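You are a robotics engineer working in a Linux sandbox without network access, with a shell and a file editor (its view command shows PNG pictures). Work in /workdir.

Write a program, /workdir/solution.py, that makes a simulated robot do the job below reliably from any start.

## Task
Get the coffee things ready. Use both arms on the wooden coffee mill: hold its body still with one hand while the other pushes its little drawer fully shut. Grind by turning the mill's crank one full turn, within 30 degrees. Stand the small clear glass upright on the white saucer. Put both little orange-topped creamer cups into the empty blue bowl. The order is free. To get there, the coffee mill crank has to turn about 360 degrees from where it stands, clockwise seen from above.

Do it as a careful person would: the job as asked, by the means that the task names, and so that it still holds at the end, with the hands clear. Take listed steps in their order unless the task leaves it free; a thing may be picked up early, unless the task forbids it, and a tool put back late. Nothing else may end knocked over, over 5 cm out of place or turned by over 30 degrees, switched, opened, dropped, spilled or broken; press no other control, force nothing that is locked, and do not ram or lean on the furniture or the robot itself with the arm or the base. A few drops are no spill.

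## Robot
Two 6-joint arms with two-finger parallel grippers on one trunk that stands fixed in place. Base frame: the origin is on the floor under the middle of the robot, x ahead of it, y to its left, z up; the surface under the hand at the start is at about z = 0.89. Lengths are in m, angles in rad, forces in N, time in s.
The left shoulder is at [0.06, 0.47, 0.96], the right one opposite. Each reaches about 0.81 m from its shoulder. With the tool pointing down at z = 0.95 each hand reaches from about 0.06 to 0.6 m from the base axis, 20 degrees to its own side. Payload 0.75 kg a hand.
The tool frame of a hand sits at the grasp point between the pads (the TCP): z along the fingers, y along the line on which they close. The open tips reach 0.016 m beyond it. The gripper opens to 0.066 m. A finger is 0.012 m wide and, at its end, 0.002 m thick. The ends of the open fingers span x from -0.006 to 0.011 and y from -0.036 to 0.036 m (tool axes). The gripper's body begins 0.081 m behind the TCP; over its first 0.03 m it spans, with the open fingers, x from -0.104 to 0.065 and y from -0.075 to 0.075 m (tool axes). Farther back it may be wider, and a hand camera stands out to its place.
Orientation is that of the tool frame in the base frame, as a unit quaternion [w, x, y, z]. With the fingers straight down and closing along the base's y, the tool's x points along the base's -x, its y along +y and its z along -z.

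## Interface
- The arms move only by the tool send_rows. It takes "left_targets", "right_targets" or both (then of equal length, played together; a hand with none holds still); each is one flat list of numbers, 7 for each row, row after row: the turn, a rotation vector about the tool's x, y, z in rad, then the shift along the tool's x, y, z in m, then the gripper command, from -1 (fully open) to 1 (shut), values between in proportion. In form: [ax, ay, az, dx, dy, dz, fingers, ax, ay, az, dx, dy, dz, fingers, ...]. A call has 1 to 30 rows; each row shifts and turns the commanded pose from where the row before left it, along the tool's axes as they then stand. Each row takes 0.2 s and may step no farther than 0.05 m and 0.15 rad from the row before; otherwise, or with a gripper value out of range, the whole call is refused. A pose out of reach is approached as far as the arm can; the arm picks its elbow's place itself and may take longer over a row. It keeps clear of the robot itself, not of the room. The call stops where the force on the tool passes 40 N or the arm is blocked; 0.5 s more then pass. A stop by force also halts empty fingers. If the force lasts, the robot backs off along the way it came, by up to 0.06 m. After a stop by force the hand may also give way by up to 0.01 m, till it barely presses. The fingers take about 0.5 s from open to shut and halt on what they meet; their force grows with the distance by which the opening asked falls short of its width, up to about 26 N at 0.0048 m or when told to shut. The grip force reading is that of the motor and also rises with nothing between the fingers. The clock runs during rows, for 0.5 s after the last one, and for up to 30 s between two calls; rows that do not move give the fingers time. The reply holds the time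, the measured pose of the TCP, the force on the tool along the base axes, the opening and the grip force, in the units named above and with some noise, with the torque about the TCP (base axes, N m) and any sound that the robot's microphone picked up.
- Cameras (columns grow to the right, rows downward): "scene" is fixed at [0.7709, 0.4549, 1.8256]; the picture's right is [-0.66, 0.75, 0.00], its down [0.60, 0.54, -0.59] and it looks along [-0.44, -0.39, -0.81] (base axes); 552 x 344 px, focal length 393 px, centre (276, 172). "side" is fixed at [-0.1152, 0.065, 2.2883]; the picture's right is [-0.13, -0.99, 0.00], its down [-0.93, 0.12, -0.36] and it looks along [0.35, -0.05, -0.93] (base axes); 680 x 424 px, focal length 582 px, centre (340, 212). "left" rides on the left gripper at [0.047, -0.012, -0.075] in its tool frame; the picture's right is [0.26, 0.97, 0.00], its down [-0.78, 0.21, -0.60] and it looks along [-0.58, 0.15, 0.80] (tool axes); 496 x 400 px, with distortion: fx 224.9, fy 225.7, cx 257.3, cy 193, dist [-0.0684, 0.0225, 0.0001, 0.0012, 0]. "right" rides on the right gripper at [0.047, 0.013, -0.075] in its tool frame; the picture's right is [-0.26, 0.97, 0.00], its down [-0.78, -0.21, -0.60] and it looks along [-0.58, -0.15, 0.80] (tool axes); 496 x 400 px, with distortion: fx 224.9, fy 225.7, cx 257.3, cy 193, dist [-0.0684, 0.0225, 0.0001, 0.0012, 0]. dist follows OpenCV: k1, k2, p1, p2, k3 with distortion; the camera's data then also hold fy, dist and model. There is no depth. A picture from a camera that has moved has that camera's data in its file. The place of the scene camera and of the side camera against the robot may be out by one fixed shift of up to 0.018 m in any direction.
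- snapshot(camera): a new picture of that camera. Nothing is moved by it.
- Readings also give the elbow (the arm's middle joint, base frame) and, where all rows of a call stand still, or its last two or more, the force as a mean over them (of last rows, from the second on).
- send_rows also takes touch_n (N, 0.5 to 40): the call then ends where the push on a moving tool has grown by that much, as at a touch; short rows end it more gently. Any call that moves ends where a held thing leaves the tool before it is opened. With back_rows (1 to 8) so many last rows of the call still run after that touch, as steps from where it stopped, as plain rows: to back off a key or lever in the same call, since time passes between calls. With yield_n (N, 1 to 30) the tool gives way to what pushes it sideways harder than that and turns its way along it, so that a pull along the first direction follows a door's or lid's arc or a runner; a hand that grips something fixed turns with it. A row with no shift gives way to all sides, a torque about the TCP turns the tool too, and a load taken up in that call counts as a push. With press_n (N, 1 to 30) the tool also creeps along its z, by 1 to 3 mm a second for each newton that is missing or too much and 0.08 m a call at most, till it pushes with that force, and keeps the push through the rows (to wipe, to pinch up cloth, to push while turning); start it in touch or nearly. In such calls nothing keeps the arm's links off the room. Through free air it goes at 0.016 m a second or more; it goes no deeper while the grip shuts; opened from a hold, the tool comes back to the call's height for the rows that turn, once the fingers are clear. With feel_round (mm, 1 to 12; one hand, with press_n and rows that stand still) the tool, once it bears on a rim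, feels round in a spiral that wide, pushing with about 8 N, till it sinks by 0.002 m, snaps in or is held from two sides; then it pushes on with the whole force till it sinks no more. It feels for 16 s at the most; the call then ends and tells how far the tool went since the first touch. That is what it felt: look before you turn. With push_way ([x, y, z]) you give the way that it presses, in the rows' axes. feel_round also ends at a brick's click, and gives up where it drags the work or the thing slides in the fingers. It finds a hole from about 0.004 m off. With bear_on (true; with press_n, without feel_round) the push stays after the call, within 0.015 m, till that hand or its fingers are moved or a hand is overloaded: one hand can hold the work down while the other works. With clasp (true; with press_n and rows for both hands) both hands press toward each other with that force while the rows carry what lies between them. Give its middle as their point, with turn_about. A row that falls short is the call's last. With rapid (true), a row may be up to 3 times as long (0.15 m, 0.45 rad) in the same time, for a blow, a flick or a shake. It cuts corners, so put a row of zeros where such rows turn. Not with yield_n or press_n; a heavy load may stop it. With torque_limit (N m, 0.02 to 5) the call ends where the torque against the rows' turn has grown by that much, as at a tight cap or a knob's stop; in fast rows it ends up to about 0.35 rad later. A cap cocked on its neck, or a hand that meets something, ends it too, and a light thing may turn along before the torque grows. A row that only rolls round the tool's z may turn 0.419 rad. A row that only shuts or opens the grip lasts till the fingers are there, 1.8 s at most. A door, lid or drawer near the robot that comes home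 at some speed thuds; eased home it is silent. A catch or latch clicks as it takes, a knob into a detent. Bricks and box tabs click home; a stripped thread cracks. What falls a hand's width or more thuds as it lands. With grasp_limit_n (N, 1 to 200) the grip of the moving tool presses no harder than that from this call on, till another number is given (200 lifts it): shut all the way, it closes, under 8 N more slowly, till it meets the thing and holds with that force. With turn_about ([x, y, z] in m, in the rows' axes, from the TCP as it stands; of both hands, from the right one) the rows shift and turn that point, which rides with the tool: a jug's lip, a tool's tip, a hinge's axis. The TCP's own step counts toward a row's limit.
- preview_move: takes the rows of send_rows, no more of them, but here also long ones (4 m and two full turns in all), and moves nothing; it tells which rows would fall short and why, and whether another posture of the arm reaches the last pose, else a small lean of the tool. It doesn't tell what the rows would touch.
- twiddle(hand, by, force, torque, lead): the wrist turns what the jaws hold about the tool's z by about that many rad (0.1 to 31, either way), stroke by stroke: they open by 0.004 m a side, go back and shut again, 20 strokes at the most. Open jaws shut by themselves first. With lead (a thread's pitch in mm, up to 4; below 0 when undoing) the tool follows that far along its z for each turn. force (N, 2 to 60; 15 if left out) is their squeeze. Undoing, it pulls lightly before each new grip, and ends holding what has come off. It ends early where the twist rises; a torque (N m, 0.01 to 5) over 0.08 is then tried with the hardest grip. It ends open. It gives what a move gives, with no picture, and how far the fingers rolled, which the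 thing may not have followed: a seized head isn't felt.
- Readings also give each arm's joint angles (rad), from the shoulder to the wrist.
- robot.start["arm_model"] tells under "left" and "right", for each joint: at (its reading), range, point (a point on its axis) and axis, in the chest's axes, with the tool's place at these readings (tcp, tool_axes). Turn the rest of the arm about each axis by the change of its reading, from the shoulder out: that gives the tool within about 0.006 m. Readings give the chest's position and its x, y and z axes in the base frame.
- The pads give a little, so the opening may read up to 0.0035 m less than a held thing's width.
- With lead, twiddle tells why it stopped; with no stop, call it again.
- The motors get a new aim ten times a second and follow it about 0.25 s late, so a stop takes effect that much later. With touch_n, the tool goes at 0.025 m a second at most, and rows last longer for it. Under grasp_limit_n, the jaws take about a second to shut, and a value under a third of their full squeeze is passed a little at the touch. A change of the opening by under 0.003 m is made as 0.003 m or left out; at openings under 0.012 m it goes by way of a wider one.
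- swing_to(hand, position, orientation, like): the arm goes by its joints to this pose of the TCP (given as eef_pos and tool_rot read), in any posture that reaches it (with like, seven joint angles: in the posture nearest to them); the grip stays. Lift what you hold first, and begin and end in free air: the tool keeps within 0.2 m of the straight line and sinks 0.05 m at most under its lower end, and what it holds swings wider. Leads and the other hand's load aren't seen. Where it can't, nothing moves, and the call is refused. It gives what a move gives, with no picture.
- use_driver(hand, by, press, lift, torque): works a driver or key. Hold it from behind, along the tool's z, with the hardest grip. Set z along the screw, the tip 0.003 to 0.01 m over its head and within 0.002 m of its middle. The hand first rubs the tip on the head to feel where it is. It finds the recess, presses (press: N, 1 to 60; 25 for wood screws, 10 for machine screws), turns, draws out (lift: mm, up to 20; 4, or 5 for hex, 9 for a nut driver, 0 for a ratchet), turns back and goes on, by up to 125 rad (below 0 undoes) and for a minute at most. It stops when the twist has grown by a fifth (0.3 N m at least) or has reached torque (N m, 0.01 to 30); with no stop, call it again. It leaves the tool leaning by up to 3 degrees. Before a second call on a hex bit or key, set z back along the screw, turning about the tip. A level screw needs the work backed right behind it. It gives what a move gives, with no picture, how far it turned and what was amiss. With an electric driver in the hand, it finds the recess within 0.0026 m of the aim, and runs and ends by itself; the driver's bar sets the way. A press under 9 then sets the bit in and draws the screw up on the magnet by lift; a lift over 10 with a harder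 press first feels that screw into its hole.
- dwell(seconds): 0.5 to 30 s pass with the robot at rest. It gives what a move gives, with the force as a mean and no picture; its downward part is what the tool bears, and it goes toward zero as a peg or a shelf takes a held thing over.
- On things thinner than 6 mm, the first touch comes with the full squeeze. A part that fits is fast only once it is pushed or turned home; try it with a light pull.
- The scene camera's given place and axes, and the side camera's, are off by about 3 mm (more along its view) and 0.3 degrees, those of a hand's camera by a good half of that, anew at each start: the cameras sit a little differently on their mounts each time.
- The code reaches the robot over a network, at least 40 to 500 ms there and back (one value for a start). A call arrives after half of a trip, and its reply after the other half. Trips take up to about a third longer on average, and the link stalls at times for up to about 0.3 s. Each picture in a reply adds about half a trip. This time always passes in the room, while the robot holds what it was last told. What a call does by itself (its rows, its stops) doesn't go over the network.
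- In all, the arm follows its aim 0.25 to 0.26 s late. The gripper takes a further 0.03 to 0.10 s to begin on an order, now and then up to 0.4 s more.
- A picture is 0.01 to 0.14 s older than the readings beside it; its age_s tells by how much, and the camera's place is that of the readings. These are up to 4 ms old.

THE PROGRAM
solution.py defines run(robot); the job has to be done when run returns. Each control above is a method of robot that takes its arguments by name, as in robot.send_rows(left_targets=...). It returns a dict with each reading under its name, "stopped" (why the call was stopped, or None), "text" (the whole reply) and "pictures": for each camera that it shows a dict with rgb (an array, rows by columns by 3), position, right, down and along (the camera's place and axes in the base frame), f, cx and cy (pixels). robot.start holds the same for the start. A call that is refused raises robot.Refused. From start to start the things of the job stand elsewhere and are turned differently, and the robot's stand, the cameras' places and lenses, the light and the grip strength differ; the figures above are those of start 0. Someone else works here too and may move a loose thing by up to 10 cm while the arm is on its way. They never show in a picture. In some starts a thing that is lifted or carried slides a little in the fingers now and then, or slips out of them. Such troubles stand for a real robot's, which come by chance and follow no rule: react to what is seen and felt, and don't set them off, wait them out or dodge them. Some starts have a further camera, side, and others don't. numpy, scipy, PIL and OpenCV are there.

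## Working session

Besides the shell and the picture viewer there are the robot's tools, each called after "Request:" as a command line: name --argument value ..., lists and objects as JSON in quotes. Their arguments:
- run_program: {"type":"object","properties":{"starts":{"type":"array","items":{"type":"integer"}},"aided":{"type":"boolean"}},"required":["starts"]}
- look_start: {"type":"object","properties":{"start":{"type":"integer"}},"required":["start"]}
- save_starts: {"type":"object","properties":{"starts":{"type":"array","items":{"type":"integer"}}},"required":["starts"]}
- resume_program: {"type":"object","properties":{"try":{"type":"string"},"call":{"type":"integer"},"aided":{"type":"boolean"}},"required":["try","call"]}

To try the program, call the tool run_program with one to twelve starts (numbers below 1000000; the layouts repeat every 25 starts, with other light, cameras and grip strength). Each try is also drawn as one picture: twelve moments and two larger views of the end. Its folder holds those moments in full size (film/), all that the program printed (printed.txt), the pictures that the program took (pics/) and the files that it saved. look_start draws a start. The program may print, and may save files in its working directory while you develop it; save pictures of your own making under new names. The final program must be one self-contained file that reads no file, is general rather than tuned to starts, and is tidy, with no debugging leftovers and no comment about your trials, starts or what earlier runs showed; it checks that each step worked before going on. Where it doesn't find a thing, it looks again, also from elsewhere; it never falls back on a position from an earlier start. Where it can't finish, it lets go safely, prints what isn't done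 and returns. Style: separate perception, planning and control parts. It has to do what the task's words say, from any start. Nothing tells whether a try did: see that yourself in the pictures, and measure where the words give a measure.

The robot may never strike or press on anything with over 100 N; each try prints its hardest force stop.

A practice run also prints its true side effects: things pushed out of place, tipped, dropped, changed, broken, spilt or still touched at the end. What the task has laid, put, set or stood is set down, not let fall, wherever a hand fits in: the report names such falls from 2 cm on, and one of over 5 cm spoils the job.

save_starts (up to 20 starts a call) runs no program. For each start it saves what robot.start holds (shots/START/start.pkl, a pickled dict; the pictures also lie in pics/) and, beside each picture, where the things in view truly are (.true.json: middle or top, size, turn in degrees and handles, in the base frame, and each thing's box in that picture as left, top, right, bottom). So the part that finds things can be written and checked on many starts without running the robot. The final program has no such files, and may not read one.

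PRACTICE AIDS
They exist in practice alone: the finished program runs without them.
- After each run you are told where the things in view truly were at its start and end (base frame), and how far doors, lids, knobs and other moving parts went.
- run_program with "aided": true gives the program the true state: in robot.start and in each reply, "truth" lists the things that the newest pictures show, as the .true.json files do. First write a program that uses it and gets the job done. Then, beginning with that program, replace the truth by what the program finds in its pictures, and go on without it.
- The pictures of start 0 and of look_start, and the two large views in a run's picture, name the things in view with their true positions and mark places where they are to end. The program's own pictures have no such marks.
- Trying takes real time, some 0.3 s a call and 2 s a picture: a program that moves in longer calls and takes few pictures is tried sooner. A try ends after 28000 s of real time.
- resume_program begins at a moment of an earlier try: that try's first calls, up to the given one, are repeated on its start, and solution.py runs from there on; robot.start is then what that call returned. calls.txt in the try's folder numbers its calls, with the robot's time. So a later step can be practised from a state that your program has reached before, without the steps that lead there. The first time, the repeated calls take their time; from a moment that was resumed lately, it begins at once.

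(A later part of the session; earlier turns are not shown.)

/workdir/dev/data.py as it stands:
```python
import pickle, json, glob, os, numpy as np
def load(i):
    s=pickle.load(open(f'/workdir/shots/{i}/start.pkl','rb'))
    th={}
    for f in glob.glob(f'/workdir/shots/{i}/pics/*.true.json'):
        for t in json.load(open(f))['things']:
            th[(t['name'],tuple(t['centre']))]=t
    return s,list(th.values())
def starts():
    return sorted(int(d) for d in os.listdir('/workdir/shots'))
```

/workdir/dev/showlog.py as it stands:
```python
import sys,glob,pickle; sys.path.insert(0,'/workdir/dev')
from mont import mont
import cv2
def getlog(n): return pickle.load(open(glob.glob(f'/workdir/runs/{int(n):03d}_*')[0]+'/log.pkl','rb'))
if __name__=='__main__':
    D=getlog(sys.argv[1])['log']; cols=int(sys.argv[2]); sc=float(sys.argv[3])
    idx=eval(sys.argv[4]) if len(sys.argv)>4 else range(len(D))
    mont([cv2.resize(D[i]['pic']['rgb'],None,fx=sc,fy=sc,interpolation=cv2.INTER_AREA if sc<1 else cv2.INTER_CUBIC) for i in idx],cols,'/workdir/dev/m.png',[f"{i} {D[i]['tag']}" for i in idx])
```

```bash
cd /workdir && cat src/g_moves.py src/h_control.py
```

```text
# ======================================================================================
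# Planning: carrying the cups and the glass
# ======================================================================================

@dataclass(frozen=True)
class Grip:
    """How a thing is taken: the height of the TCP over its foot, the best tilt, how steeply
    the hand comes in, the force, and the openings that show that the thing is held."""
    height: float
    tilt: float
    descent: float
    force: float
    openings: tuple

    @staticmethod
    def above(pose):
        """Where the hand waits, higher than the thing, before it comes in."""
        return pose.shifted(0.07 * UP - 0.05 * heading(pose.yaw))

    def short_of(self, pose, distance):
        way = np.cos(self.descent) * heading(pose.yaw) - np.sin(self.descent) * UP
        return pose.shifted(-distance * way)


GRIPS = {CUP: Grip(0.032, np.radians(25), np.radians(55), 8, (0.036, 0.054)),
         GLASS: Grip(0.06, np.radians(45), np.radians(20), 15, (0.048, 0.062))}
CUP_RELEASE_OPENING = 0.058


def plan_grip(arm, grip, foot, tilt, solids):
    """The best pose with this tilt at which to take a thing or set it down, as (cost, pose)."""
    def rated(swing):
        pose = Pose(foot + grip.height * UP, arm.bearing(foot) + swing, tilt)
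        passed = [pose, grip.short_of(pose, 0.055), grip.above(pose), pose.shifted(0.04 * UP)]
        return 0.2 * swing ** 2 + arm.cost(passed, FULL_OPENING, solids), pose

    return cheapest(map(rated, degrees(-90, 90, 15)))


def plan_cup_release(arm, bowl, others, tilt, solids):
    """How to put down a cup that was taken with this tilt, as (cost, (entry, release)). The first
    cup goes toward the far side of the bowl. The second comes down beside it and moves in along
    the slope, which makes room."""
    solids = [Basin(bowl)] + solids

    def rated(swing, lean, drop, offsets, bend):
        yaw = arm.bearing(bowl) + swing
        heights = bowl_floor(np.abs(offsets) + CUP_FOOT_RADIUS) + drop + GRIPS[CUP].height
        middle = bowl - GRIPS[CUP].height * np.sin(lean) * heading(yaw)
        entry, release = (Pose(middle + offset * heading(yaw + bend) + height * UP, yaw, tilt + lean)
                          for offset, height in zip(offsets, heights))
        squeezes = [max(0.05 - level_distance(entry.position, other), 0) for other in others]
        wish = 0.3 * swing ** 2 + 3 * lean ** 2 + 30 * drop + 0.3 * bend ** 2 - 20 * offsets[1] + 60 * sum(squeezes)
        return wish + arm.strain(release), (entry, release)

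    spots = ([((-0.045, -0.03), bend) for bend in degrees(-40, 40, 20)] if others
             else [((offset, offset), 0) for offset in np.arange(0, 0.021, 0.005)])
    options = product(degrees(-30, 30, 15), degrees(0, 15, 5), (0.004, 0.01, 0.016), spots)
    return cheapest_lazily([rated(swing, lean, drop, *spot) for swing, lean, drop, spot in options],
                           lambda poses: arm.cost([*poses, poses[1].shifted(0.02 * UP)], CUP_RELEASE_OPENING, solids))


def plan_carry(arm, kind, foot, plan_release, solids):
    """The pose at which to take a thing so that it can be put where it belongs, as (cost, pose).
    `plan_release` gives (cost, pose) for a tilt."""
    grip = GRIPS[kind]
    options = []
    for tilt in degrees(15, 60, 7.5):
        cost, pose = plan_grip(arm, grip, foot, tilt, solids)
        if pose:
            options.append((cost + (tilt - grip.tilt) ** 2, pose))
    return cheapest_lazily(options, lambda pose: plan_release(pose.tilt)[0])


# ======================================================================================
# Planning: the mill
# ======================================================================================

HOLD_HEIGHT, HOLD_OPENING = 0.118, 0.036
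PUSH_OPENING = 0.054
KNOB_OPENING, KNOB_SHORT = 0.052, 0.055


def plan_hold(arm, mill, solids):
    """The pose that holds the mill's body by the post of its frame, as (cost, pose)."""
    def rated(swing, tilt):
        pose = Pose(mill.point(POST_X, 0, HOLD_HEIGHT), mill.yaw + swing, tilt)
        passed = [pose, pose.backed(0.03), pose.backed(0.07)]
        return 0.5 * swing ** 2 + (tilt - np.radians(50)) ** 2 + arm.cost(passed, HOLD_OPENING, solids), pose

    return cheapest(rated(*option) for option in product(degrees(-60, 60, 7.5), degrees(35, 75, 5)))


def push_pose(mill, drawer, swing, tilt):
    """Fingertips on the front of the drawer, on both sides of its knob."""
    return Pose(mill.point(DRAWER_FRONT + drawer + 0.004, 0, 0.04), mill.yaw + np.pi + swing, tilt).backed(FINGERTIPS)


def plan_push(arm, mill, solids):
    """The swing and tilt with which to push the drawer, as (cost, (swing, tilt))."""
    def rated(swing, tilt):
        passed = [push_pose(mill, drawer, swing, tilt) for drawer in (-0.01, mill.drawer / 2, mill.drawer + 0.035)]
        return 2 * swing ** 2 + (tilt - np.radians(45)) ** 2 + arm.cost(passed, PUSH_OPENING, solids), (swing, tilt)

    return cheapest(rated(*option) for option in product(degrees(-15, 15, 7.5), degrees(30, 65, 5)))


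@dataclass(frozen=True)
class Stroke:
    """A part of the crank's turn: the hand takes the knob with this yaw and tilt, this far over
    its waist, and turns by `swing` while the crank turns clockwise by `sweep`."""
    yaw: float
    tilt: float
    rise: float
    sweep: float
    swing: float

    def at(self, mill, share):
        """The pose and the mill after this share of the stroke."""
        turned = replace(mill, crank=mill.crank - share * self.sweep)
        return Pose(turned.knob() + self.rise * UP, self.yaw - share * self.swing, self.tilt).backed(0.003), turned


def plan_stroke(arm, mill, remaining, solids):
    """The next stroke of the crank, as (cost, stroke). The knob rolls between the pads by as much
    as the hand doesn't turn with it, so the hand turns along where its reach allows."""
    solids = solids + mill_solids(mill)

    def rated(middle, tilt, rise, sweep, share):
        swing = share * sweep
        yaw = arm.bearing(replace(mill, crank=mill.crank - sweep / 2).knob()) + middle + swing / 2
        wish = 0.3 * middle ** 2 + 0.3 * tilt ** 2 + 30 * rise + 2 * (sweep - swing) ** 2 + 0.5 * remaining / sweep / 3
        return wish, Stroke(yaw, tilt, rise, sweep, swing)

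    def cost(stroke):
        moments = [stroke.at(mill, share) for share in (0, 0.5, 1)]
        return max(arm.cost([pose, pose.backed(KNOB_SHORT)], KNOB_OPENING, solids + crank_solids(turned)[:1])
                   for pose, turned in moments)

    sweeps = {remaining / np.ceil(remaining / most) for most in np.radians([62, 46, 31])}
    options = product(degrees(-30, 30, 15), degrees(30, 80, 5), (0.002, 0.007), sweeps, (1, 0.6, 0.2))
    return cheapest_lazily([rated(*option) for option in options], cost)
# ======================================================================================
# Control: one hand
# ======================================================================================

class Setback(Exception):
    """A step went wrong in a way that calls for another look and another try."""


def required(rated_plan, purpose):
    if rated_plan[1] is None:
        raise Setback(f"there is no reach or no room to {purpose}")
    return rated_plan[1]


class Slack:
    """The soft shoulder and elbow stay behind their commands: by their load, and by their
    friction against the way they last turned. This adds as much to each command."""

    def __init__(self, arm, pose):
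        self.arm = arm
        self.angles = self._angles(pose)
        self.ways = np.zeros(2)

    def _angles(self, pose):
        """How far the upper arm is raised, and the forearm against it."""
        wrist = self.arm.to_wrist(pose)
        out = heading(np.arctan2(wrist[1], wrist[0]))
        upper, fore = (np.arctan2(link[2], link @ out) for link in (self.arm.elbow(pose), self.arm.forearm(pose)))
        return np.array([upper, fore - upper])

    def command(self, pose):
        """The position and axes to ask for, so that the hand comes to this pose next."""
        angles = self._angles(pose)
        self.ways = np.clip(self.ways + (angles - self.angles) / 0.002, -1, 1)
        self.angles = angles
        wrist = self.arm.to_wrist(pose)
        out = np.hypot(wrist[0], wrist[1])
        leads = np.radians([3.5 * out - 0.6, 0] + self.ways * [1.5 * out + 0.3, 0.5])
        axis = heading(np.arctan2(wrist[1], wrist[0]) - np.pi / 2)
        lever = pose.position - self.arm.shoulder
        shift = np.cross(axis, leads[0] * lever + leads[1] * (lever - self.arm.elbow(pose)))
        return pose.position + shift, turn(axis * leads.sum()) @ pose.axes


class Hand:
    """Moves one hand and takes its pictures. `aim` is where it is meant to be, `pose` where it is,
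    `load` the kind of thing that it carries."""

    def __init__(self, robot, side):
        self.robot, self.side = robot, side
        self.arm = Arm(robot.start, side)
        self.fingers = -1.0
        self.load = None
        self.table = None
        self._read(robot.start)
        self._start_afresh()
        self.slack = Slack(self.arm, self.pose)

    def _read(self, reply):
        w, *vector = reply[f"{self.side}_tool_rot"]
        self.axes = Rotation.from_quat([*vector, w]).as_matrix()
        yaw = np.arctan2(-self.axes[0, 1], self.axes[1, 1])
        tilt = np.arctan2(self.axes[:, 2] @ heading(yaw), -self.axes[2, 2])
        self.pose = Pose(np.array(reply[f"{self.side}_eef_pos"]), yaw, tilt)
        self.opening = reply[f"{self.side}_gripper_width"]

    def _start_afresh(self):
        self.aim, self._commanded = self.pose, (self.pose.position, self.axes)

    def _send(self, rows, **options):
        reply = self.robot.send_rows(**{f"{self.side}_targets": [float(x) for row in rows for x in row]}, **options)
        self._read(reply)
        if reply["stopped"] or "out of reach" in reply["text"]:
            self._start_afresh()
        if reply["stopped"]:
            raise Setback(f"the {self.side} hand was stopped: {reply['stopped']}")

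    def _rows_to(self, position, axes):
        start, start_axes = self._commanded
        self._commanded = position, axes
        rotation = Rotation.from_matrix(start_axes.T @ axes).as_rotvec()
        count = int(max(np.linalg.norm(rotation) / 0.145, np.linalg.norm(position - start) / 0.049)) + 1
        return [[*rotation / count, *(position - start) @ start_axes @ turn(rotation * row / count) / count, self.fingers]
                for row in range(count)]

    def follow(self, corners, step=0.035):
        """Goes through these poses, by this step in each row of 0.2 s. Near full stretch the
        joints' friction alone can read as a force stop; there the hand sets out again."""
        for repeats_left in range(5, -1, -1):
            path = [self.aim]
            for corner in corners:
                path += path[-1].steps_to(corner, step, min(4 * step, 0.12))
            path = [self.arm.within_reach(pose) for pose in path[1:]]
            try:
                return self._play(path)
            except Setback:
                if self.dropped() or not repeats_left or self.arm.stretch(self.pose) < self.arm.longest - 0.05:
                    raise
            corners = path[np.argmin([np.linalg.norm(pose.position - self.pose.position) for pose in path]):]

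    def _play(self, path):
        rows = []
        for pose in path:
            self.aim = pose
            rows += self._rows_to(*self.slack.command(pose))
            if len(rows) > 26 or pose is path[-1]:
                self._send(rows)
                rows = []

    def make_up_drift(self, goal):
        """In free air a hand rests far from its aim only if the robot has changed its command."""
        drift, twist = self.pose.position - self.aim.position, self.axes @ self.aim.axes.T
        if np.linalg.norm(drift) > 0.013 or Rotation.from_matrix(twist).magnitude() > 0.05:
            self._commanded = self._commanded[0] + drift, twist @ self._commanded[1]
            self.follow([goal])

    def glide(self, goal, step=0.008):
        """Goes on to the goal, making up for the lag that the hand has now."""
        lag = np.clip(self.aim.position - self.pose.position, -0.012, 0.012)
        self.follow([goal.shifted(lag)], step)

    def settle(self, goal, tolerance=0.002):
        for _ in range(3):
            if np.linalg.norm(goal.position - self.pose.position) < tolerance:
                return
            self.glide(goal)

    def approach(self, line, last, first):
        """Moves along a line, which gives the pose for each distance short of its end: lines up
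        at the first distance and goes on to the last."""
        self.settle(line(first))
        for distance in np.linspace(first, last, int((first - last) / 0.02) + 2)[1:]:
            self.glide(line(distance))

    def press(self, way, farthest, step=0.003):
        """Steps along a way until the hand no longer follows. False if it met nothing."""
        progress = [self.pose.position @ way]
        while progress[-1] - progress[0] < farthest and len(progress) * step < farthest + 0.02:
            self.follow([self.aim.shifted(step * way)])
            progress.append(self.pose.position @ way)
            if len(progress) > 2 and progress[-1] - progress[-3] < 0.7 * step:
                return True
        return False

    def shift(self, *shifts):
        """Moves by each shift in turn from where the hand is, so that it stops pressing first."""
        here = replace(self.aim, position=self.pose.position)
        self.follow([here.shifted(total) for total in np.cumsum(shifts, axis=0)], 0.012)

    def open(self, opening=FULL_OPENING):
        fingers = float(np.clip(1 - 2 * opening / FULL_OPENING, -1, 1))
        self.load = None
        if fingers == self.fingers:
            return
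        self.fingers = fingers
        try:
            self._send([[0] * 6 + [fingers]])
        except Setback:
            self._send([[0] * 6 + [fingers]])

    def let_go(self, opening):
        """Opens, and draws back along the fingers."""
        self.open(opening)
        self.shift(0.005 * UP, -0.06 * self.aim.axes[:, 2])

    def shut(self, force):
        self.fingers = 1.0
        self._send([[0] * 6 + [self.fingers]], grasp_limit_n=force)

    def dropped(self):
        """Whether the fingers have closed further than the thing they carried allows."""
        return self.load is not None and self.opening < GRIPS[self.load].openings[0]

    def load_points(self):
        """The corners of the carried thing in the tool's frame."""
        if self.load is None:
            return np.empty((0, 3))
        return self.load.hull(-GRIPS[self.load].height * UP) @ self.aim.axes

    def points(self):
        return np.vstack([hand_points(round(self.opening, 2)), self.load_points()])

    def view(self):
        """A new picture, without the fingers and what can't be seen through between them."""
        picture = self.robot.snapshot(camera=self.side)["pictures"][self.side]
        hidden = finger_parts(self.opening) + [self.load_points()] * (self.load is CUP)
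        view = View(picture, self.pose.position, [part @ self.axes.T + self.pose.position for part in hidden], self.table)
        self.table = view.table
        return view
```

```bash
cd /workdir && cat src/i_bench.py src/j_steps.py
```

```text
# ======================================================================================
# The job: what is known of the table, and looking for more
# ======================================================================================

HOLDERS = {CUP: BOWL, GLASS: SAUCER}


class Scene:
    """Where the things were last seen."""

    def __init__(self):
        self.mill = None
        self.feet = {kind: [] for kind in (BOWL, SAUCER, CUP, GLASS)}

    def note(self, kind, foot):
        """Notes a thing, in place of the nearest of its kind if all of them are known."""
        self.forget(kind, foot, 0.03)
        others = sorted(self.feet[kind], key=lambda known: -level_distance(known, foot))
        self.feet[kind] = [foot] + others[:kind.count - 1]

    def complete(self):
        return self.mill is not None and all(len(feet) == kind.count for kind, feet in self.feet.items())

    def loose(self, kind):
        return [foot for foot in self.feet[kind] if not self.in_holder(kind, foot)]

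    def forget(self, kind, point, radius):
        self.feet[kind] = [foot for foot in self.feet[kind] if level_distance(foot, point) > radius]

    def in_holder(self, kind, foot):
        """Whether a cup at this place is in the bowl, or a glass on the saucer."""
        holder = HOLDERS.get(kind)
        return any(level_distance(foot, middle) < holder.radius for middle in self.feet.get(holder, ()))

    def taken(self, kind):
        """The spots of the table where no further thing of this kind can stand, as (point, radius)."""
        return [(self.mill.foot, 0.06 + kind.radius)] + [
            (foot, 0.8 * (other.radius + kind.radius)) for other, feet in self.feet.items() for foot in feet]

    def solids(self, mill=True, without=()):
        """The obstacles, but for the things that stand at these points."""
        solids = [TABLE] + [pillar(kind, foot) for kind, feet in self.feet.items() for foot in feet
                            if all(level_distance(foot, point) > 0.8 * kind.radius for point in without)]
        if mill and self.mill:
            solids += mill_solids(self.mill) + crank_solids(self.mill)
        return solids


class Bench:
    """The two hands and the scene that they work in."""

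    def __init__(self, robot):
        self.robot = robot
        self.hands = [Hand(robot, side) for side in ("left", "right")]
        self.scene = Scene()
        self.last_view = None

    def other(self, hand):
        return self.hands[hand is self.hands[0]]

    def nearer(self, point):
        return min(self.hands, key=lambda hand: level_distance(point, hand.arm.shoulder))

    def choose(self, plan):
        """The hand for which `plan(hand)` gives the cheapest (cost, plan), with that plan."""
        cost, choice = cheapest((cost, (hand, made)) for hand in self.hands for cost, made in [plan(hand)])
        if choice is None:
            raise Setback("neither hand has the reach and the room")
        return choice

    def travel(self, hand, goal, step=0.035):
        hand.follow(plan_route(hand.arm, hand.aim, goal, hand.points(), self.scene.solids()), step)
        hand.make_up_drift(goal)

    def park(self, hand):
        home = Pose(hand.arm.shoulder + [0.24, 0, 0.2], 0.0, 0.1)
        if np.linalg.norm(hand.pose.position - home.position) > 0.05:
            self.travel(hand, home)

    def look_at(self, point, distance, hand=None, **wishes):
        """A picture of the point from the given hand, or from the one that has the best view."""
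        def plan(one):
            return plan_look(one.arm, point, distance, self.scene.solids(), **wishes)

        hand, pose = (hand, required(plan(hand), "look")) if hand else self.choose(plan)
        self.park(self.other(hand))
        self.travel(hand, pose)
        hand.open()
        self.last_view = hand.view()
        return self.last_view

    def surveys(self):
        """Ever more pictures of the whole table: first from the fixed cameras, then also from the
        hands, high up."""
        for hand in self.hands:
            self.park(hand)
        views = [View(self.robot.snapshot(camera=name)["pictures"][name])
                 for name in ("scene", "side") if name in self.robot.start["pictures"]]
        yield views
        for ahead, inward, tilt in ((0.24, 0.17, -0.1), (0.33, 0.3, 0.1)):
            for hand in self.hands:
                across = -np.sign(hand.arm.shoulder[1])
                self.travel(hand, Pose(hand.arm.shoulder + [ahead, across * inward, 0.25], 0.2 * across, tilt))
                views = views + [hand.view()]
                self.park(hand)
            yield views

    def guesses(self, views, kind, count):
        """The likeliest places of further things of a kind."""
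        for view, part in product(views, outline_corners(MILL[0], self.scene.mill)):
            view.hide(part, 1)
        found = find_round(views, kind, count + 3, self.scene.taken(kind))
        return [foot for foot, score in found if score > 0.2 and self.in_reach(foot)][:count]

    def survey(self):
        """Finds the mill and the rough places of the other things, as far as they aren't known."""
        for views in self.surveys():
            self.scene.mill = self.scene.mill or find_mill(views)
            if self.scene.mill:
                for kind, feet in self.scene.feet.items():
                    if len(feet) < kind.count:
                        feet += self.guesses(views, kind, kind.count - len(feet))
                return
        raise Setback("the coffee mill is not to be seen")

    def check(self, kind, point):
        """Looks closely about a point of the table, and notes the things of a kind that stand
        there. Gives the foot of the nearest, or None."""
        point = np.append(point[:2], TABLE_Z)
        view = self.look_at(point + kind.height / 2 * UP, 0.23, self.nearer(point))
        self.scene.forget(kind, point, 0.03)
        found = [foot for foot in locate(view, kind, point, 0.12) if not self.scene.in_holder(kind, foot)]
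        found.sort(key=lambda foot: -level_distance(foot, point))
        for foot in found:
            self.scene.note(kind, foot)
        return found[-1] if found else None

    def places_to_try(self, kind):
        yield from self.scene.loose(kind)
        tried = []
        for views in self.surveys():
            for point in self.guesses(views, kind, 3):
                if all(level_distance(point, other) > 0.05 for other in tried):
                    tried.append(point)
                    yield point

    def find(self, kind):
        """The foot of a thing that stands on the table. Looks where it was last seen, then
        wherever the pictures of the whole table suggest."""
        for point in self.places_to_try(kind):
            foot = self.check(kind, point)
            if foot is not None and level_distance(foot, point) > 0.04:
                foot = self.check(kind, foot)
            if foot is not None:
                return foot
        raise Setback(f"the {kind.name} is not to be seen")

    def in_reach(self, point):
        arm = self.nearer(point).arm
        return level_distance(point, arm.shoulder) < arm.longest + arm.hand

    def check_mill(self, hand=None):
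        """Notes how the mill's body stands. With no hand given, looks across the drawer's way,
        and notes how far that is out as well."""
        mill = self.scene.mill
        middle = mill.point(mill.drawer / 2, 0, 0.06)
        across = min((mill.yaw + 1.75, mill.yaw - 1.75), key=lambda sight: abs(wrap(sight)))
        drawers = [mill.drawer] if hand else np.arange(0, 0.081, 0.01)
        for distance, swing in ((0.3, 0), (0.36, 0.25), (0.36, -0.25)):
            sight = swing + (hand.arm.bearing(middle) if hand else across)
            found = locate_mill(self.look_at(middle, distance, hand, sight=sight, slant=0.75), mill, 0.12, drawers)
            if found:
                self.scene.mill = found
                return found
        raise Setback("the coffee mill is not where it was")

    def check_crank(self, hand):
        mill = self.scene.mill
        hub = mill.foot + KNOB_WAIST * UP
        for swing, slant in ((0, 1.1), (0.5, 1.2), (-0.5, 0.9)):
            found = locate_crank(self.look_at(hub, 0.24, hand, sight=hand.arm.bearing(hub) + swing, slant=slant), mill)
            if found:
                self.scene.mill = found
                return found
        raise Setback("the crank's knob is not to be seen")
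# ======================================================================================
# The job: the cups and the glass
# ======================================================================================

class Carry:
    """Takes one thing from the table to its holder."""
    kind = None

    def __init__(self, bench):
        self.bench, self.scene = bench, bench.scene
        self.grip, self.holder = GRIPS[self.kind], HOLDERS[self.kind]
        self.hand = self.grasp = None

    def run(self):
        foot = self.bench.find(self.kind)
        solids = self.scene.solids(without=[foot])
        self.hand, self.grasp = self.bench.choose(
            lambda hand: plan_carry(hand.arm, self.kind, foot, partial(self.plan_release, hand.arm), solids))
        self.bench.park(self.bench.other(self.hand))
        self.hand.open()
        self.bench.travel(self.hand, self.grip.above(self.grasp))
        self.scene.forget(self.kind, foot, 0.03)
        try:
            self.pick_up()
            self.bring()
            self.set_down()
        except Setback:
            self.give_up()
            raise

    def pick_up(self):
        hand = self.hand
        self.aim_anew()
        hand.follow([self.grip.short_of(self.grasp, 0.05)], 0.012)
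        self.aim_anew()
        hand.approach(partial(self.grip.short_of, self.grasp), 0, 0.05)
        hand.shut(self.grip.force)
        if not self.grip.openings[0] < hand.opening < self.grip.openings[1]:
            raise Setback(f"the fingers missed the {self.kind.name}")
        hand.load = self.kind
        hand.shift(0.03 * UP)

    def aim_anew(self):
        seen = locate(self.hand.view(), self.kind, self.grasp.position - self.grip.height * UP, 0.025)
        if not seen:
            raise Setback(f"the {self.kind.name} is no longer in front of the hand")
        self.grasp = replace(self.grasp, position=seen[0] + self.grip.height * UP)

    def bring(self):
        """Brings the thing to just short of the holder, and sees from there where that is."""
        for _ in range(3):
            known = self.scene.feet[self.holder][0]
            self.bench.travel(self.hand, self.hover(known), 0.02)
            seen = locate(self.hand.view(), self.holder, known, 0.12, least_seen=0.2)
            if not seen:
                break
            self.scene.note(self.holder, seen[0])
            if level_distance(seen[0], known) < 0.02:
                return
        raise Setback(f"the {self.holder.name} is not where it was")

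    def release(self):
        return required(self.plan_release(self.hand.arm, self.grasp.tilt), f"set the {self.kind.name} down")

    def give_up(self):
        """Puts the thing back if it is still held, and gets clear."""
        hand = self.hand
        if hand.load and not hand.dropped():
            hand.shift(0.02 * UP)
            self.bench.travel(hand, self.grasp.shifted(0.025 * UP), 0.02)
            hand.glide(self.grasp.shifted(0.008 * UP))
            hand.press(-UP, 0.025)
        hand.open()
        hand.shift(self.grip.short_of(hand.aim, 0.04).position - hand.aim.position, 0.06 * UP)


class CupCarry(Carry):
    kind = CUP

    def __init__(self, bench, inside):
        super().__init__(bench)
        self.offsets = [foot - self.scene.feet[BOWL][0] for foot in inside]

    def plan_release(self, arm, tilt):
        bowl = self.scene.feet[BOWL][0]
        inside = [bowl + offset for offset in self.offsets]
        return plan_cup_release(arm, bowl, inside, tilt, self.scene.solids(without=[bowl] + inside))

    def hover(self, bowl):
        entry = self.release()[0]
        return replace(entry, position=bowl - 0.045 * heading(entry.yaw) + (BOWL_HEIGHT + 0.018 + self.grip.height) * UP)

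    def set_down(self):
        hand = self.hand
        entry, release = self.release()
        hand.follow([entry.shifted((hand.aim.position[2] - entry.position[2]) * UP), entry.shifted(0.02 * UP)], 0.012)
        hand.glide(entry)
        hand.glide(release)
        hand.open(CUP_RELEASE_OPENING)
        hand.shift(0.05 * UP, -0.03 * hand.aim.axes[:, 2])


class GlassCarry(Carry):
    kind = GLASS

    def plan_release(self, arm, tilt):
        saucer = self.scene.feet[SAUCER][0]
        return plan_grip(arm, self.grip, saucer + SAUCER_FLOOR * UP, tilt, self.scene.solids(without=[saucer]))

    def hover(self, saucer):
        release = self.release()
        return release.shifted(0.04 * UP - 0.05 * heading(release.yaw))

    def set_down(self):
        hand, release = self.hand, self.release()
        hand.follow([release.shifted(0.04 * UP), release.shifted(0.022 * UP)], 0.012)
        hand.glide(release.shifted(0.012 * UP))
        if not hand.press(-UP, 0.03):
            raise Setback("the glass met no saucer")
        hand.open()
        self.scene.note(GLASS, release.position - self.grip.height * UP)
        hand.shift(self.grip.short_of(hand.aim, 0.06).position - hand.aim.position, 0.04 * UP)


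def cups_in_bowl(bench):
    """Looks into the bowl, and gives the feet of the cups in it."""
    scene = bench.scene
    bowl = bench.find(BOWL)
    inside = locate_in_bowl(bench.last_view, bowl)
    scene.feet[CUP] = (inside + scene.loose(CUP))[:CUP.count]
    return inside


def put_cups_in_bowl(bench):
    for carries_left in range(CUP.count, -1, -1):
        inside = cups_in_bowl(bench)
        if len(inside) == CUP.count:
            return
        if carries_left:
            CupCarry(bench, inside).run()
    raise Setback("a creamer cup has not stayed in the bowl")


def glass_is_on_saucer(bench):
    saucer = bench.find(SAUCER)
    bench.scene.forget(GLASS, saucer, SAUCER_RADIUS)
    found = locate(bench.last_view, GLASS, saucer + SAUCER_FLOOR * UP, 0.025)
    for foot in found:
        bench.scene.note(GLASS, foot)
    return bool(found)


def stand_glass_on_saucer(bench):
    if not glass_is_on_saucer(bench):
        GlassCarry(bench).run()
        if not glass_is_on_saucer(bench):
            raise Setback("the glass doesn't stand on the saucer")


# ======================================================================================
# The job: the mill
# ======================================================================================

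DRAWER_SHUT = 0.003
FULL_TURN, TURN_SLACK = np.radians(354), np.radians(9)


def shut_drawer(bench):
    if bench.check_mill().drawer < DRAWER_SHUT:
        return
    pusher = bench.nearer(bench.scene.mill.point(0.3, 0, 0))
    holder = bench.other(pusher)
    hold = come_to_post(bench, holder)
    try:
        holder.approach(hold.backed, 0, 0.07)
        holder.press(-UP, 0.025)
        holder.shut(20)
        if not POST_RADIUS < holder.opening < 4 * POST_RADIUS:
            raise Setback("the fingers missed the post of the mill")
        push_drawer(bench, pusher)
    finally:
        holder.let_go(HOLD_OPENING)
    if bench.check_mill().drawer > DRAWER_SHUT:
        raise Setback("the drawer is still open")


def mill_in_front(bench, hand):
    """The mill as this hand sees it from close by."""
    mill = bench.scene.mill
    found = locate_mill(hand.view(), mill, 0.015, [mill.drawer])
    if found is None:
        raise Setback("the coffee mill is no longer in front of the hand")
    return found


def come_to_post(bench, hand):
    """Brings the hand before the post of the mill's frame, and gives the pose that holds it."""
    bench.check_mill(hand)
    hold = required(plan_hold(hand.arm, bench.check_crank(hand), bench.scene.solids()), "hold the mill")
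    hand.open(HOLD_OPENING)
    bench.travel(hand, hold.backed(0.07))
    return replace(hold, position=mill_in_front(bench, hand).point(POST_X, 0, HOLD_HEIGHT))


def push_drawer(bench, hand):
    scene = bench.scene
    way = required(plan_push(hand.arm, scene.mill, scene.solids(mill=False) + crank_solids(scene.mill)), "push the drawer")
    before = scene.mill.drawer + 0.045
    hand.open(PUSH_OPENING)
    bench.travel(hand, push_pose(scene.mill, before, *way))
    mill = mill_in_front(bench, hand)
    try:
        hand.approach(lambda out: push_pose(mill, out, *way), 0.006, before)
        hand.press(-heading(mill.yaw), 0.02)
        scene.mill = replace(scene.mill, drawer=0.0)
    finally:
        hand.shift(0.05 * heading(mill.yaw))


class Grinding:
    """Turns the crank stroke by stroke, and keeps count of how far it has gone."""

    def __init__(self):
        self.first = None  # the crank's first angle against the mill's body
        self.turned = 0.0

    @property
    def remaining(self):
        return FULL_TURN - self.turned

    def count(self, bench, mill):
        angle = mill.crank - mill.yaw
        self.first = angle if self.first is None else self.first
        self.turned += wrap(self.first - angle - self.turned)
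        bench.scene.mill = mill

    def __call__(self, bench):
        hand = bench.nearer(bench.scene.mill.foot)
        for _ in range(3):
            bench.check_mill(hand)
            self.count(bench, bench.check_crank(hand))
            if self.remaining < TURN_SLACK:
                return
            self.go_round(bench, hand)
        raise Setback("the crank doesn't come round")

    def go_round(self, bench, last):
        def plan(hand):
            cost, stroke = plan_stroke(hand.arm, bench.scene.mill, self.remaining, bench.scene.solids(mill=False))
            return cost + 0.4 * (hand is not last), stroke

        for _ in range(12):
            if self.remaining < TURN_SLACK:
                return
            hand, stroke = bench.choose(plan)
            if hand is not last:
                bench.check_mill(hand)
            self.make_stroke(bench, hand, stroke)
            last = hand

    def make_stroke(self, bench, hand, stroke):
        scene = bench.scene
        hand.open(KNOB_OPENING)
        bench.travel(hand, stroke.at(scene.mill, 0)[0].backed(KNOB_SHORT))
        knob = locate_knob(hand.view(), scene.mill)
        if knob is None:
            raise Setback("the crank's knob is not in front of the hand")
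        self.count(bench, with_knob(scene.mill, knob))
        if self.remaining < TURN_SLACK:
            return
        mill = replace(scene.mill, foot=scene.mill.foot + knob - scene.mill.knob())
        stroke = replace(stroke, sweep=min(stroke.sweep, self.remaining))
        try:
            hand.approach(stroke.at(mill, 0)[0].backed, 0, KNOB_SHORT)
            hand.shut(12)
            if not 0.016 < hand.opening < 0.032:
                raise Setback("the fingers missed the crank's knob")
            lag = hand.aim.position - hand.pose.position
            hand.follow([stroke.at(mill, share)[0].shifted(lag) for share in np.linspace(0, 1, 9)[1:]], 0.012)
            self.count(bench, replace(scene.mill, crank=with_knob(mill, hand.pose.position).crank))
        finally:
            hand.let_go(KNOB_OPENING)


# ======================================================================================
# The job as a whole
# ======================================================================================

def attempt(bench, step, tries):
    """Does a step, looking over the table anew after each setback. True if it is done."""
    for _ in range(tries):
        try:
            if not bench.scene.complete():
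                bench.survey()
            step(bench)
            return True
        except Setback as setback:
            print("Setback:", setback)
    return False


def run(robot):
    bench = Bench(robot)
    steps = {"the creamer cups are not in the bowl": put_cups_in_bowl,
             "the mill's drawer is not shut": shut_drawer,
             "the crank has not gone round": Grinding(),
             "the glass is not on the saucer": stand_glass_on_saucer}
    for complaint, step in steps.items():
        if not attempt(bench, step, 3):
            print("Not done:", complaint)
    for hand in bench.hands:
        bench.park(hand)
```

```bash
cd /workdir; cat dev/build.sh dev/hook.py dev/trace.py dev/mv.py dev/rp.py dev/ev.py; ls runs dev
```

```text
#!/bin/bash
# build.sh [extra dev files...] : concatenates src/*.py and the extras into solution.py
cd /workdir
python - "$@" <<'P'
import glob,sys
parts=[open(f).read().strip('\n') for f in sorted(glob.glob('src/*.py'))+['dev/'+a for a in sys.argv[1:]]]
open('solution.py','w').write('\n\n\n'.join(parts)+'\n')
P
python -m py_compile solution.py && wc -l solution.py
import pickle
np.set_printoptions(precision=4,suppress=True,linewidth=170)
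QUIET=False; LOG=[]; TRUTH={}; LAST={}
class Spy:
    def __init__(s,robot):
        s._r=robot; s.start=robot.start; s.Refused=robot.Refused; s._note(robot.start); s.n=0
    def _note(s,r):
        if 'clock' in r: LAST.update({k:v for k,v in r.items() if k not in('pictures','arm_model')})
        if r.get('truth'):
            for n in {t['name'] for t in r['truth']}: TRUTH[n]=[t for t in r['truth'] if t['name']==n]
    def __getattr__(s,name):
        def call(**kw):
            r=getattr(s._r,name)(**kw); s._note(r); s.n+=1
            if name=='snapshot':
                c=kw['camera']; pic=dict(r['pictures'][c])
                LOG.append(dict(tag='%s %d'%(c,s.n),h=c,cam=c,pic=pic,r=dict(LAST),truth={k:list(v) for k,v in TRUTH.items()}))
            if r.get('stopped') and not QUIET: print('   !! stopped',s.n,r['stopped'])
            return r
        return call
def dump(robot): pickle.dump(dict(log=LOG,start=robot.start),open('log.pkl','wb'))
def true_foot(n,k=0): return np.array(TRUTH[n][k]['centre'][:2]+[TABLE_Z])
def brief(n): return [{k:v for k,v in t.items() if k not in('name','size','box','handles','axis','pivot','moves','shut_open')} for t in TRUTH.get(n,[])]
def show(h,tag=''): print('  ',tag,h.side,'t',LAST['clock'],'p',h.pose.position,'lag',((h.pose.position-h.aim.position)*1e3).round(1),'F',LAST[h.side+'_wrist_force'],'w',h.opening,LAST[h.side+'_grip_force'])
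def _err(name,foot):
    if name not in TRUTH: return '?'
    d=min((np.array(foot)-np.array(t['centre'][:2]+[TABLE_Z]) for t in TRUTH[name]),key=np.linalg.norm)
    return (d*1e3).round().astype(int).tolist()
_NAMES={'creamer cup':'creamer cup','blue bowl':'cereal bowl','saucer':'saucer','glass':'small glass'}
_TR=open('trace.txt','w'); _print=print
def _say(*a): _print('%4.0f #%d'%(LAST['clock'],len(LOG)-1),*a,file=_TR,flush=True)
def print(*a): _say(*a); _print('%.0f'%LAST['clock'],*a)
def _wrap(name,after):
    f=globals()[name]
    def g(*a,**k):
        r=f(*a,**k); LOG[-1].setdefault('calls',[]).append((name,[x.name if isinstance(x,Kind) else vars(x) if isinstance(x,Place) else x for x in a[1:]],k)); after(r,*a,**k); return r
    globals()[name]=g
def _now(n): return TRUTH[n][0]['now'] if n in TRUTH else 0
_wrap('locate',lambda r,v,kind,*a,**k:_say(kind.name,[_err(_NAMES[kind.name],f) for f in r]))
_wrap('locate_in_bowl',lambda r,v,b:_say('inbowl',len(r)))
_wrap('locate_mill',lambda r,*a:_say('mill',r and (_err('hand coffee mill',r.foot),'yaw %.0f dr %.1f/%.1f'%(np.degrees(r.yaw),r.drawer*1e3,_now('coffee mill drawer')*1e3))))
_wrap('locate_crank',lambda r,*a:_say('crank',r and '%.0f/%.0f'%((90-np.degrees(r.crank-r.yaw))%360,_now('coffee mill crank'))))
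_wrap('locate_knob',lambda r,v,m:_say('knob',r is not None and (((r-m.knob())*1e3).round().astype(int).tolist(),'cr %.0f/%.0f'%((90-np.degrees(with_knob(m,r).crank-m.yaw))%360,_now('coffee mill crank')))))
_shut=Hand.shut
def _shut2(h,f): _shut(h,f); _say('shut',h.side,h.opening,'tilt %.0f'%np.degrees(h.pose.tilt),'z %.0f'%((h.pose.position[2]-TABLE_Z)*1e3))
Hand.shut=_shut2
_press=Hand.press
def _press2(h,way,far,*a):
    p=h.pose.position; r=_press(h,way,far,*a); _say('press',r,'%.0f'%((h.pose.position-p)@way*1e3),'lag %.0f'%((h.aim.position-h.pose.position)@way*1e3)); return r
Hand.press=_press2
_send=Hand._send; MOVES=[]
def _send2(h,rows,**o):
    c=h._commanded[0]; a=h.aim
    try: _send(h,rows,**o)
    finally:
        extra=[l for l in LAST['text'].split('\n') if not l.startswith(('left_','right_','clock','chest','truth')) and l.strip() and 'joints allow' not in l]
        if extra and not LAST['stopped']: _say('   ',str(extra)[:160])
        MOVES.append(dict(side=h.side,t=LAST['clock'],n=len(rows),cmd=c,aim=(a.position,a.yaw,a.tilt),pos=h.pose.position,yaw=h.pose.yaw,tilt=h.pose.tilt,F=LAST[h.side+'_wrist_force'],w=h.opening,extra=extra,q=LAST[h.side+'_joint angles'],stretch=h.arm.stretch(h.pose),ways=h.slack.ways))
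Hand._send=_send2
_run=run
def run(robot):
    robot=Spy(robot)
    try: _run(robot)
    finally: dump(robot); pickle.dump(MOVES,open('moves.pkl','wb'))
import sys,glob,pickle,numpy as np
np.set_printoptions(precision=3,suppress=True,linewidth=200)
M=pickle.load(open(glob.glob(f'/workdir/runs/{int(sys.argv[1]):03d}_*{sys.argv[4] if len(sys.argv)>4 else ""}')[0]+'/moves.pkl','rb'))
for m in M:
    if float(sys.argv[2])<=m['t']<=float(sys.argv[3]):
        print(m['side'][0],'%.0f'%m['t'],m['n'],m['pos']-[0,0,.89],'err',((m['pos']-m['aim'][0])*1e3).round().astype(int),'lead',((m['cmd']-m['aim'][0])*1e3).round().astype(int),'y%.0f/%.0f t%.0f/%.0f'%tuple(np.degrees([m['yaw'],m['aim'][1],m['tilt'],m['aim'][2]])),'s%.3f'%m['stretch'],'F%.0f'%np.linalg.norm(m['F']),'w%.3f'%m['w'],' '.join(m['extra'])[:150])
from lib import *
KINDS={k.name:k for k in (CUP,BOWL,SAUCER,GLASS)}
_c={}
def runlog(tag):
    if tag not in _c:
        n,s=tag.split('_'); _c[tag]=pickle.load(open(f'/workdir/runs/{int(n):03d}_start{s}/log.pkl','rb'))['log']
    return _c[tag]
FITS=[]; _fit=fit
def fit(view,model,*a,**k):
    r=_fit(view,model,*a,**k); FITS.append((model,r,a[0])); return r
import lib; lib.fit=fit
def arg(a): return KINDS[a] if isinstance(a,str) else Place(**a) if isinstance(a,dict) else a
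def replay(tag,i):
    e=runlog(tag)[i]; v=hv(e); FITS.clear(); res=[]
    for c in e.get('calls',[]):
        res.append((c[0],getattr(lib,c[0])(v,*map(arg,c[1]),**(c[2] if len(c)>2 else {}))))
    return e,v,res
if __name__=='__main__':
    ims=[];labs=[]
    for spec in sys.argv[3:]:
        tag,idx=spec.split(':')
        for i in eval('['+idx+']'):
            e,v,res=replay(tag,i)
            print(tag,i,[(n,r is not None and not (isinstance(r,list) and not r)) for n,r in res],[('%.2f %.2f'%(f.support,f.seen),np.degrees(f.skew).round(1).tolist(),((f.place.foot-p.foot)*1e3).round().tolist()) for m,f,p in FITS])
            im=overlay(v,[(m,f.place,f.skew,(0,255,0)) for m,f,p in FITS]+[(m,p,np.zeros(3),(255,0,0)) for m,f,p in FITS],2)
            im=im[:int(800*.75)]
            ims.append(cv2.resize(im,None,fx=float(sys.argv[2])/2,fy=float(sys.argv[2])/2,interpolation=cv2.INTER_AREA)[::-1,::-1].copy()); labs.append(f'{tag} {i}')
    mont(ims,int(sys.argv[1]),'/workdir/dev/m.png',labs)
from rp import *
NAMES={'creamer cup':'creamer cup','blue bowl':'cereal bowl','saucer':'saucer','glass':'small glass'}
def tr(e,n): return [np.array(t['centre'][:2]+[t['foot_top_z'][0]]) for t in e['truth'].get(n,[])]
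def err(f,T_): return (min((f-t for t in T_),key=np.linalg.norm)*1e3).round().astype(int).tolist() if T_ else '?'
def local(e,d):
    r=e['r'];h=e['h'];q=r[h+'_tool_rot'];R=Rot.from_quat([*q[1:],q[0]]).as_matrix(); y=R[:,1]; f=np.cross(y,UP)
    return [int(round(x)) for x in (np.dot(d,f),np.dot(d,y),d[2])]
def each(tags,name):
    for tag in tags:
        for i,e in enumerate(runlog(tag)):
            for c in e.get('calls',[]):
                if c[0]==name: yield tag,i,e,[arg(a) for a in c[1]],(c[2] if len(c)>2 else {})
dev:
base.py
build.sh
cam.py
data.py
dx.pkl
e2.py
e3.py
e4.py
e5.py
e6.py
e7.py
e8.py
ev.py
fit0.py
fit1.py
hook.py
lag.pkl
layouts.txt
lib.py
m.png
m1.png
m2.png
m3.png
mont.py
mv.py
rp.py
show.py
showlog.py
t1.py
t10.py
t11.py
t12.py
t13.py
t14.py
t15.py
t16.py
t17.py
t18.py
t19.py
t2.py
t3.py
t4.py
t5.py
t6.py
t7.py
t8.py
t9.py
trace.py
zoom.py

runs:
003_start0
004_start0
005_start0
006_start4
007_start4
009_start3
009_start4
010_start1
010_start8
011_start12
011_start20
011_start8
012_start20
012_start8
013_start0
014_start0
015_start0
015_start3
```

```bash
cd /workdir && cat dev/lib.py; cat runs/015_start0/trace.txt; echo; cat runs/015_start3/trace.txt
```

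```text
import sys,glob,time,pickle; sys.path.insert(0,'/workdir/dev')
for _f in sorted(glob.glob('/workdir/src/*.py')): exec(compile(open(_f).read(),_f,'exec'))
from data import load,starts
from showlog import getlog,mont
np.set_printoptions(precision=4,suppress=True,linewidth=160)
def T(th,n): return [np.array(t['centre'][:2]+[.89]) for t in th if t['name']==n]
def overlay(view,items,sc=2,gamma=.7,crop=None):
    im=cv2.resize((255*np.clip((view.rgb-4)/255.,0,1)**gamma).astype(np.uint8),None,fx=sc,fy=sc,interpolation=cv2.INTER_CUBIC); allp=[]
    for model,place,skew,col in items:
        piv=view.position if view.tcp is None else view.tcp
        for o in model:
            parts=[(p-piv)@turn(skew)+piv for p in outline_corners(o,place)]
            px,_=outline_pixels(view,np.vstack(parts),trace(view,parts,3)); allp.append(px)
            for u in px: cv2.circle(im,tuple(np.round(np.clip((u+.5)*sc-.5,-1e4,1e4)*16).astype(int).tolist()),11,col,-1,cv2.LINE_AA,4)
    if crop:
        c=np.clip(np.vstack(allp).mean(0)*sc,0,np.array(im.shape[1::-1])).astype(int); im=np.pad(im,((crop,crop),(crop,crop),(0,0)))[c[1]+crop//2:c[1]+crop//2+crop,c[0]+crop//2:c[0]+crop//2+crop]
    return im
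from scipy.spatial.transform import Rotation as Rot
def hv(e):
    r=e['r'];h=e['h'];q=r[h+'_tool_rot'];R=Rot.from_quat([*q[1:],q[0]]).as_matrix();p=np.array(r[h+'_eef_pos'])
    return View(e['pic'],p,[f@R.T+p for f in finger_parts(r[h+'_gripper_width'])])
cat: runs/015_start0/trace.txt: No such file or directory
cat: runs/015_start3/trace.txt: No such file or directory
```

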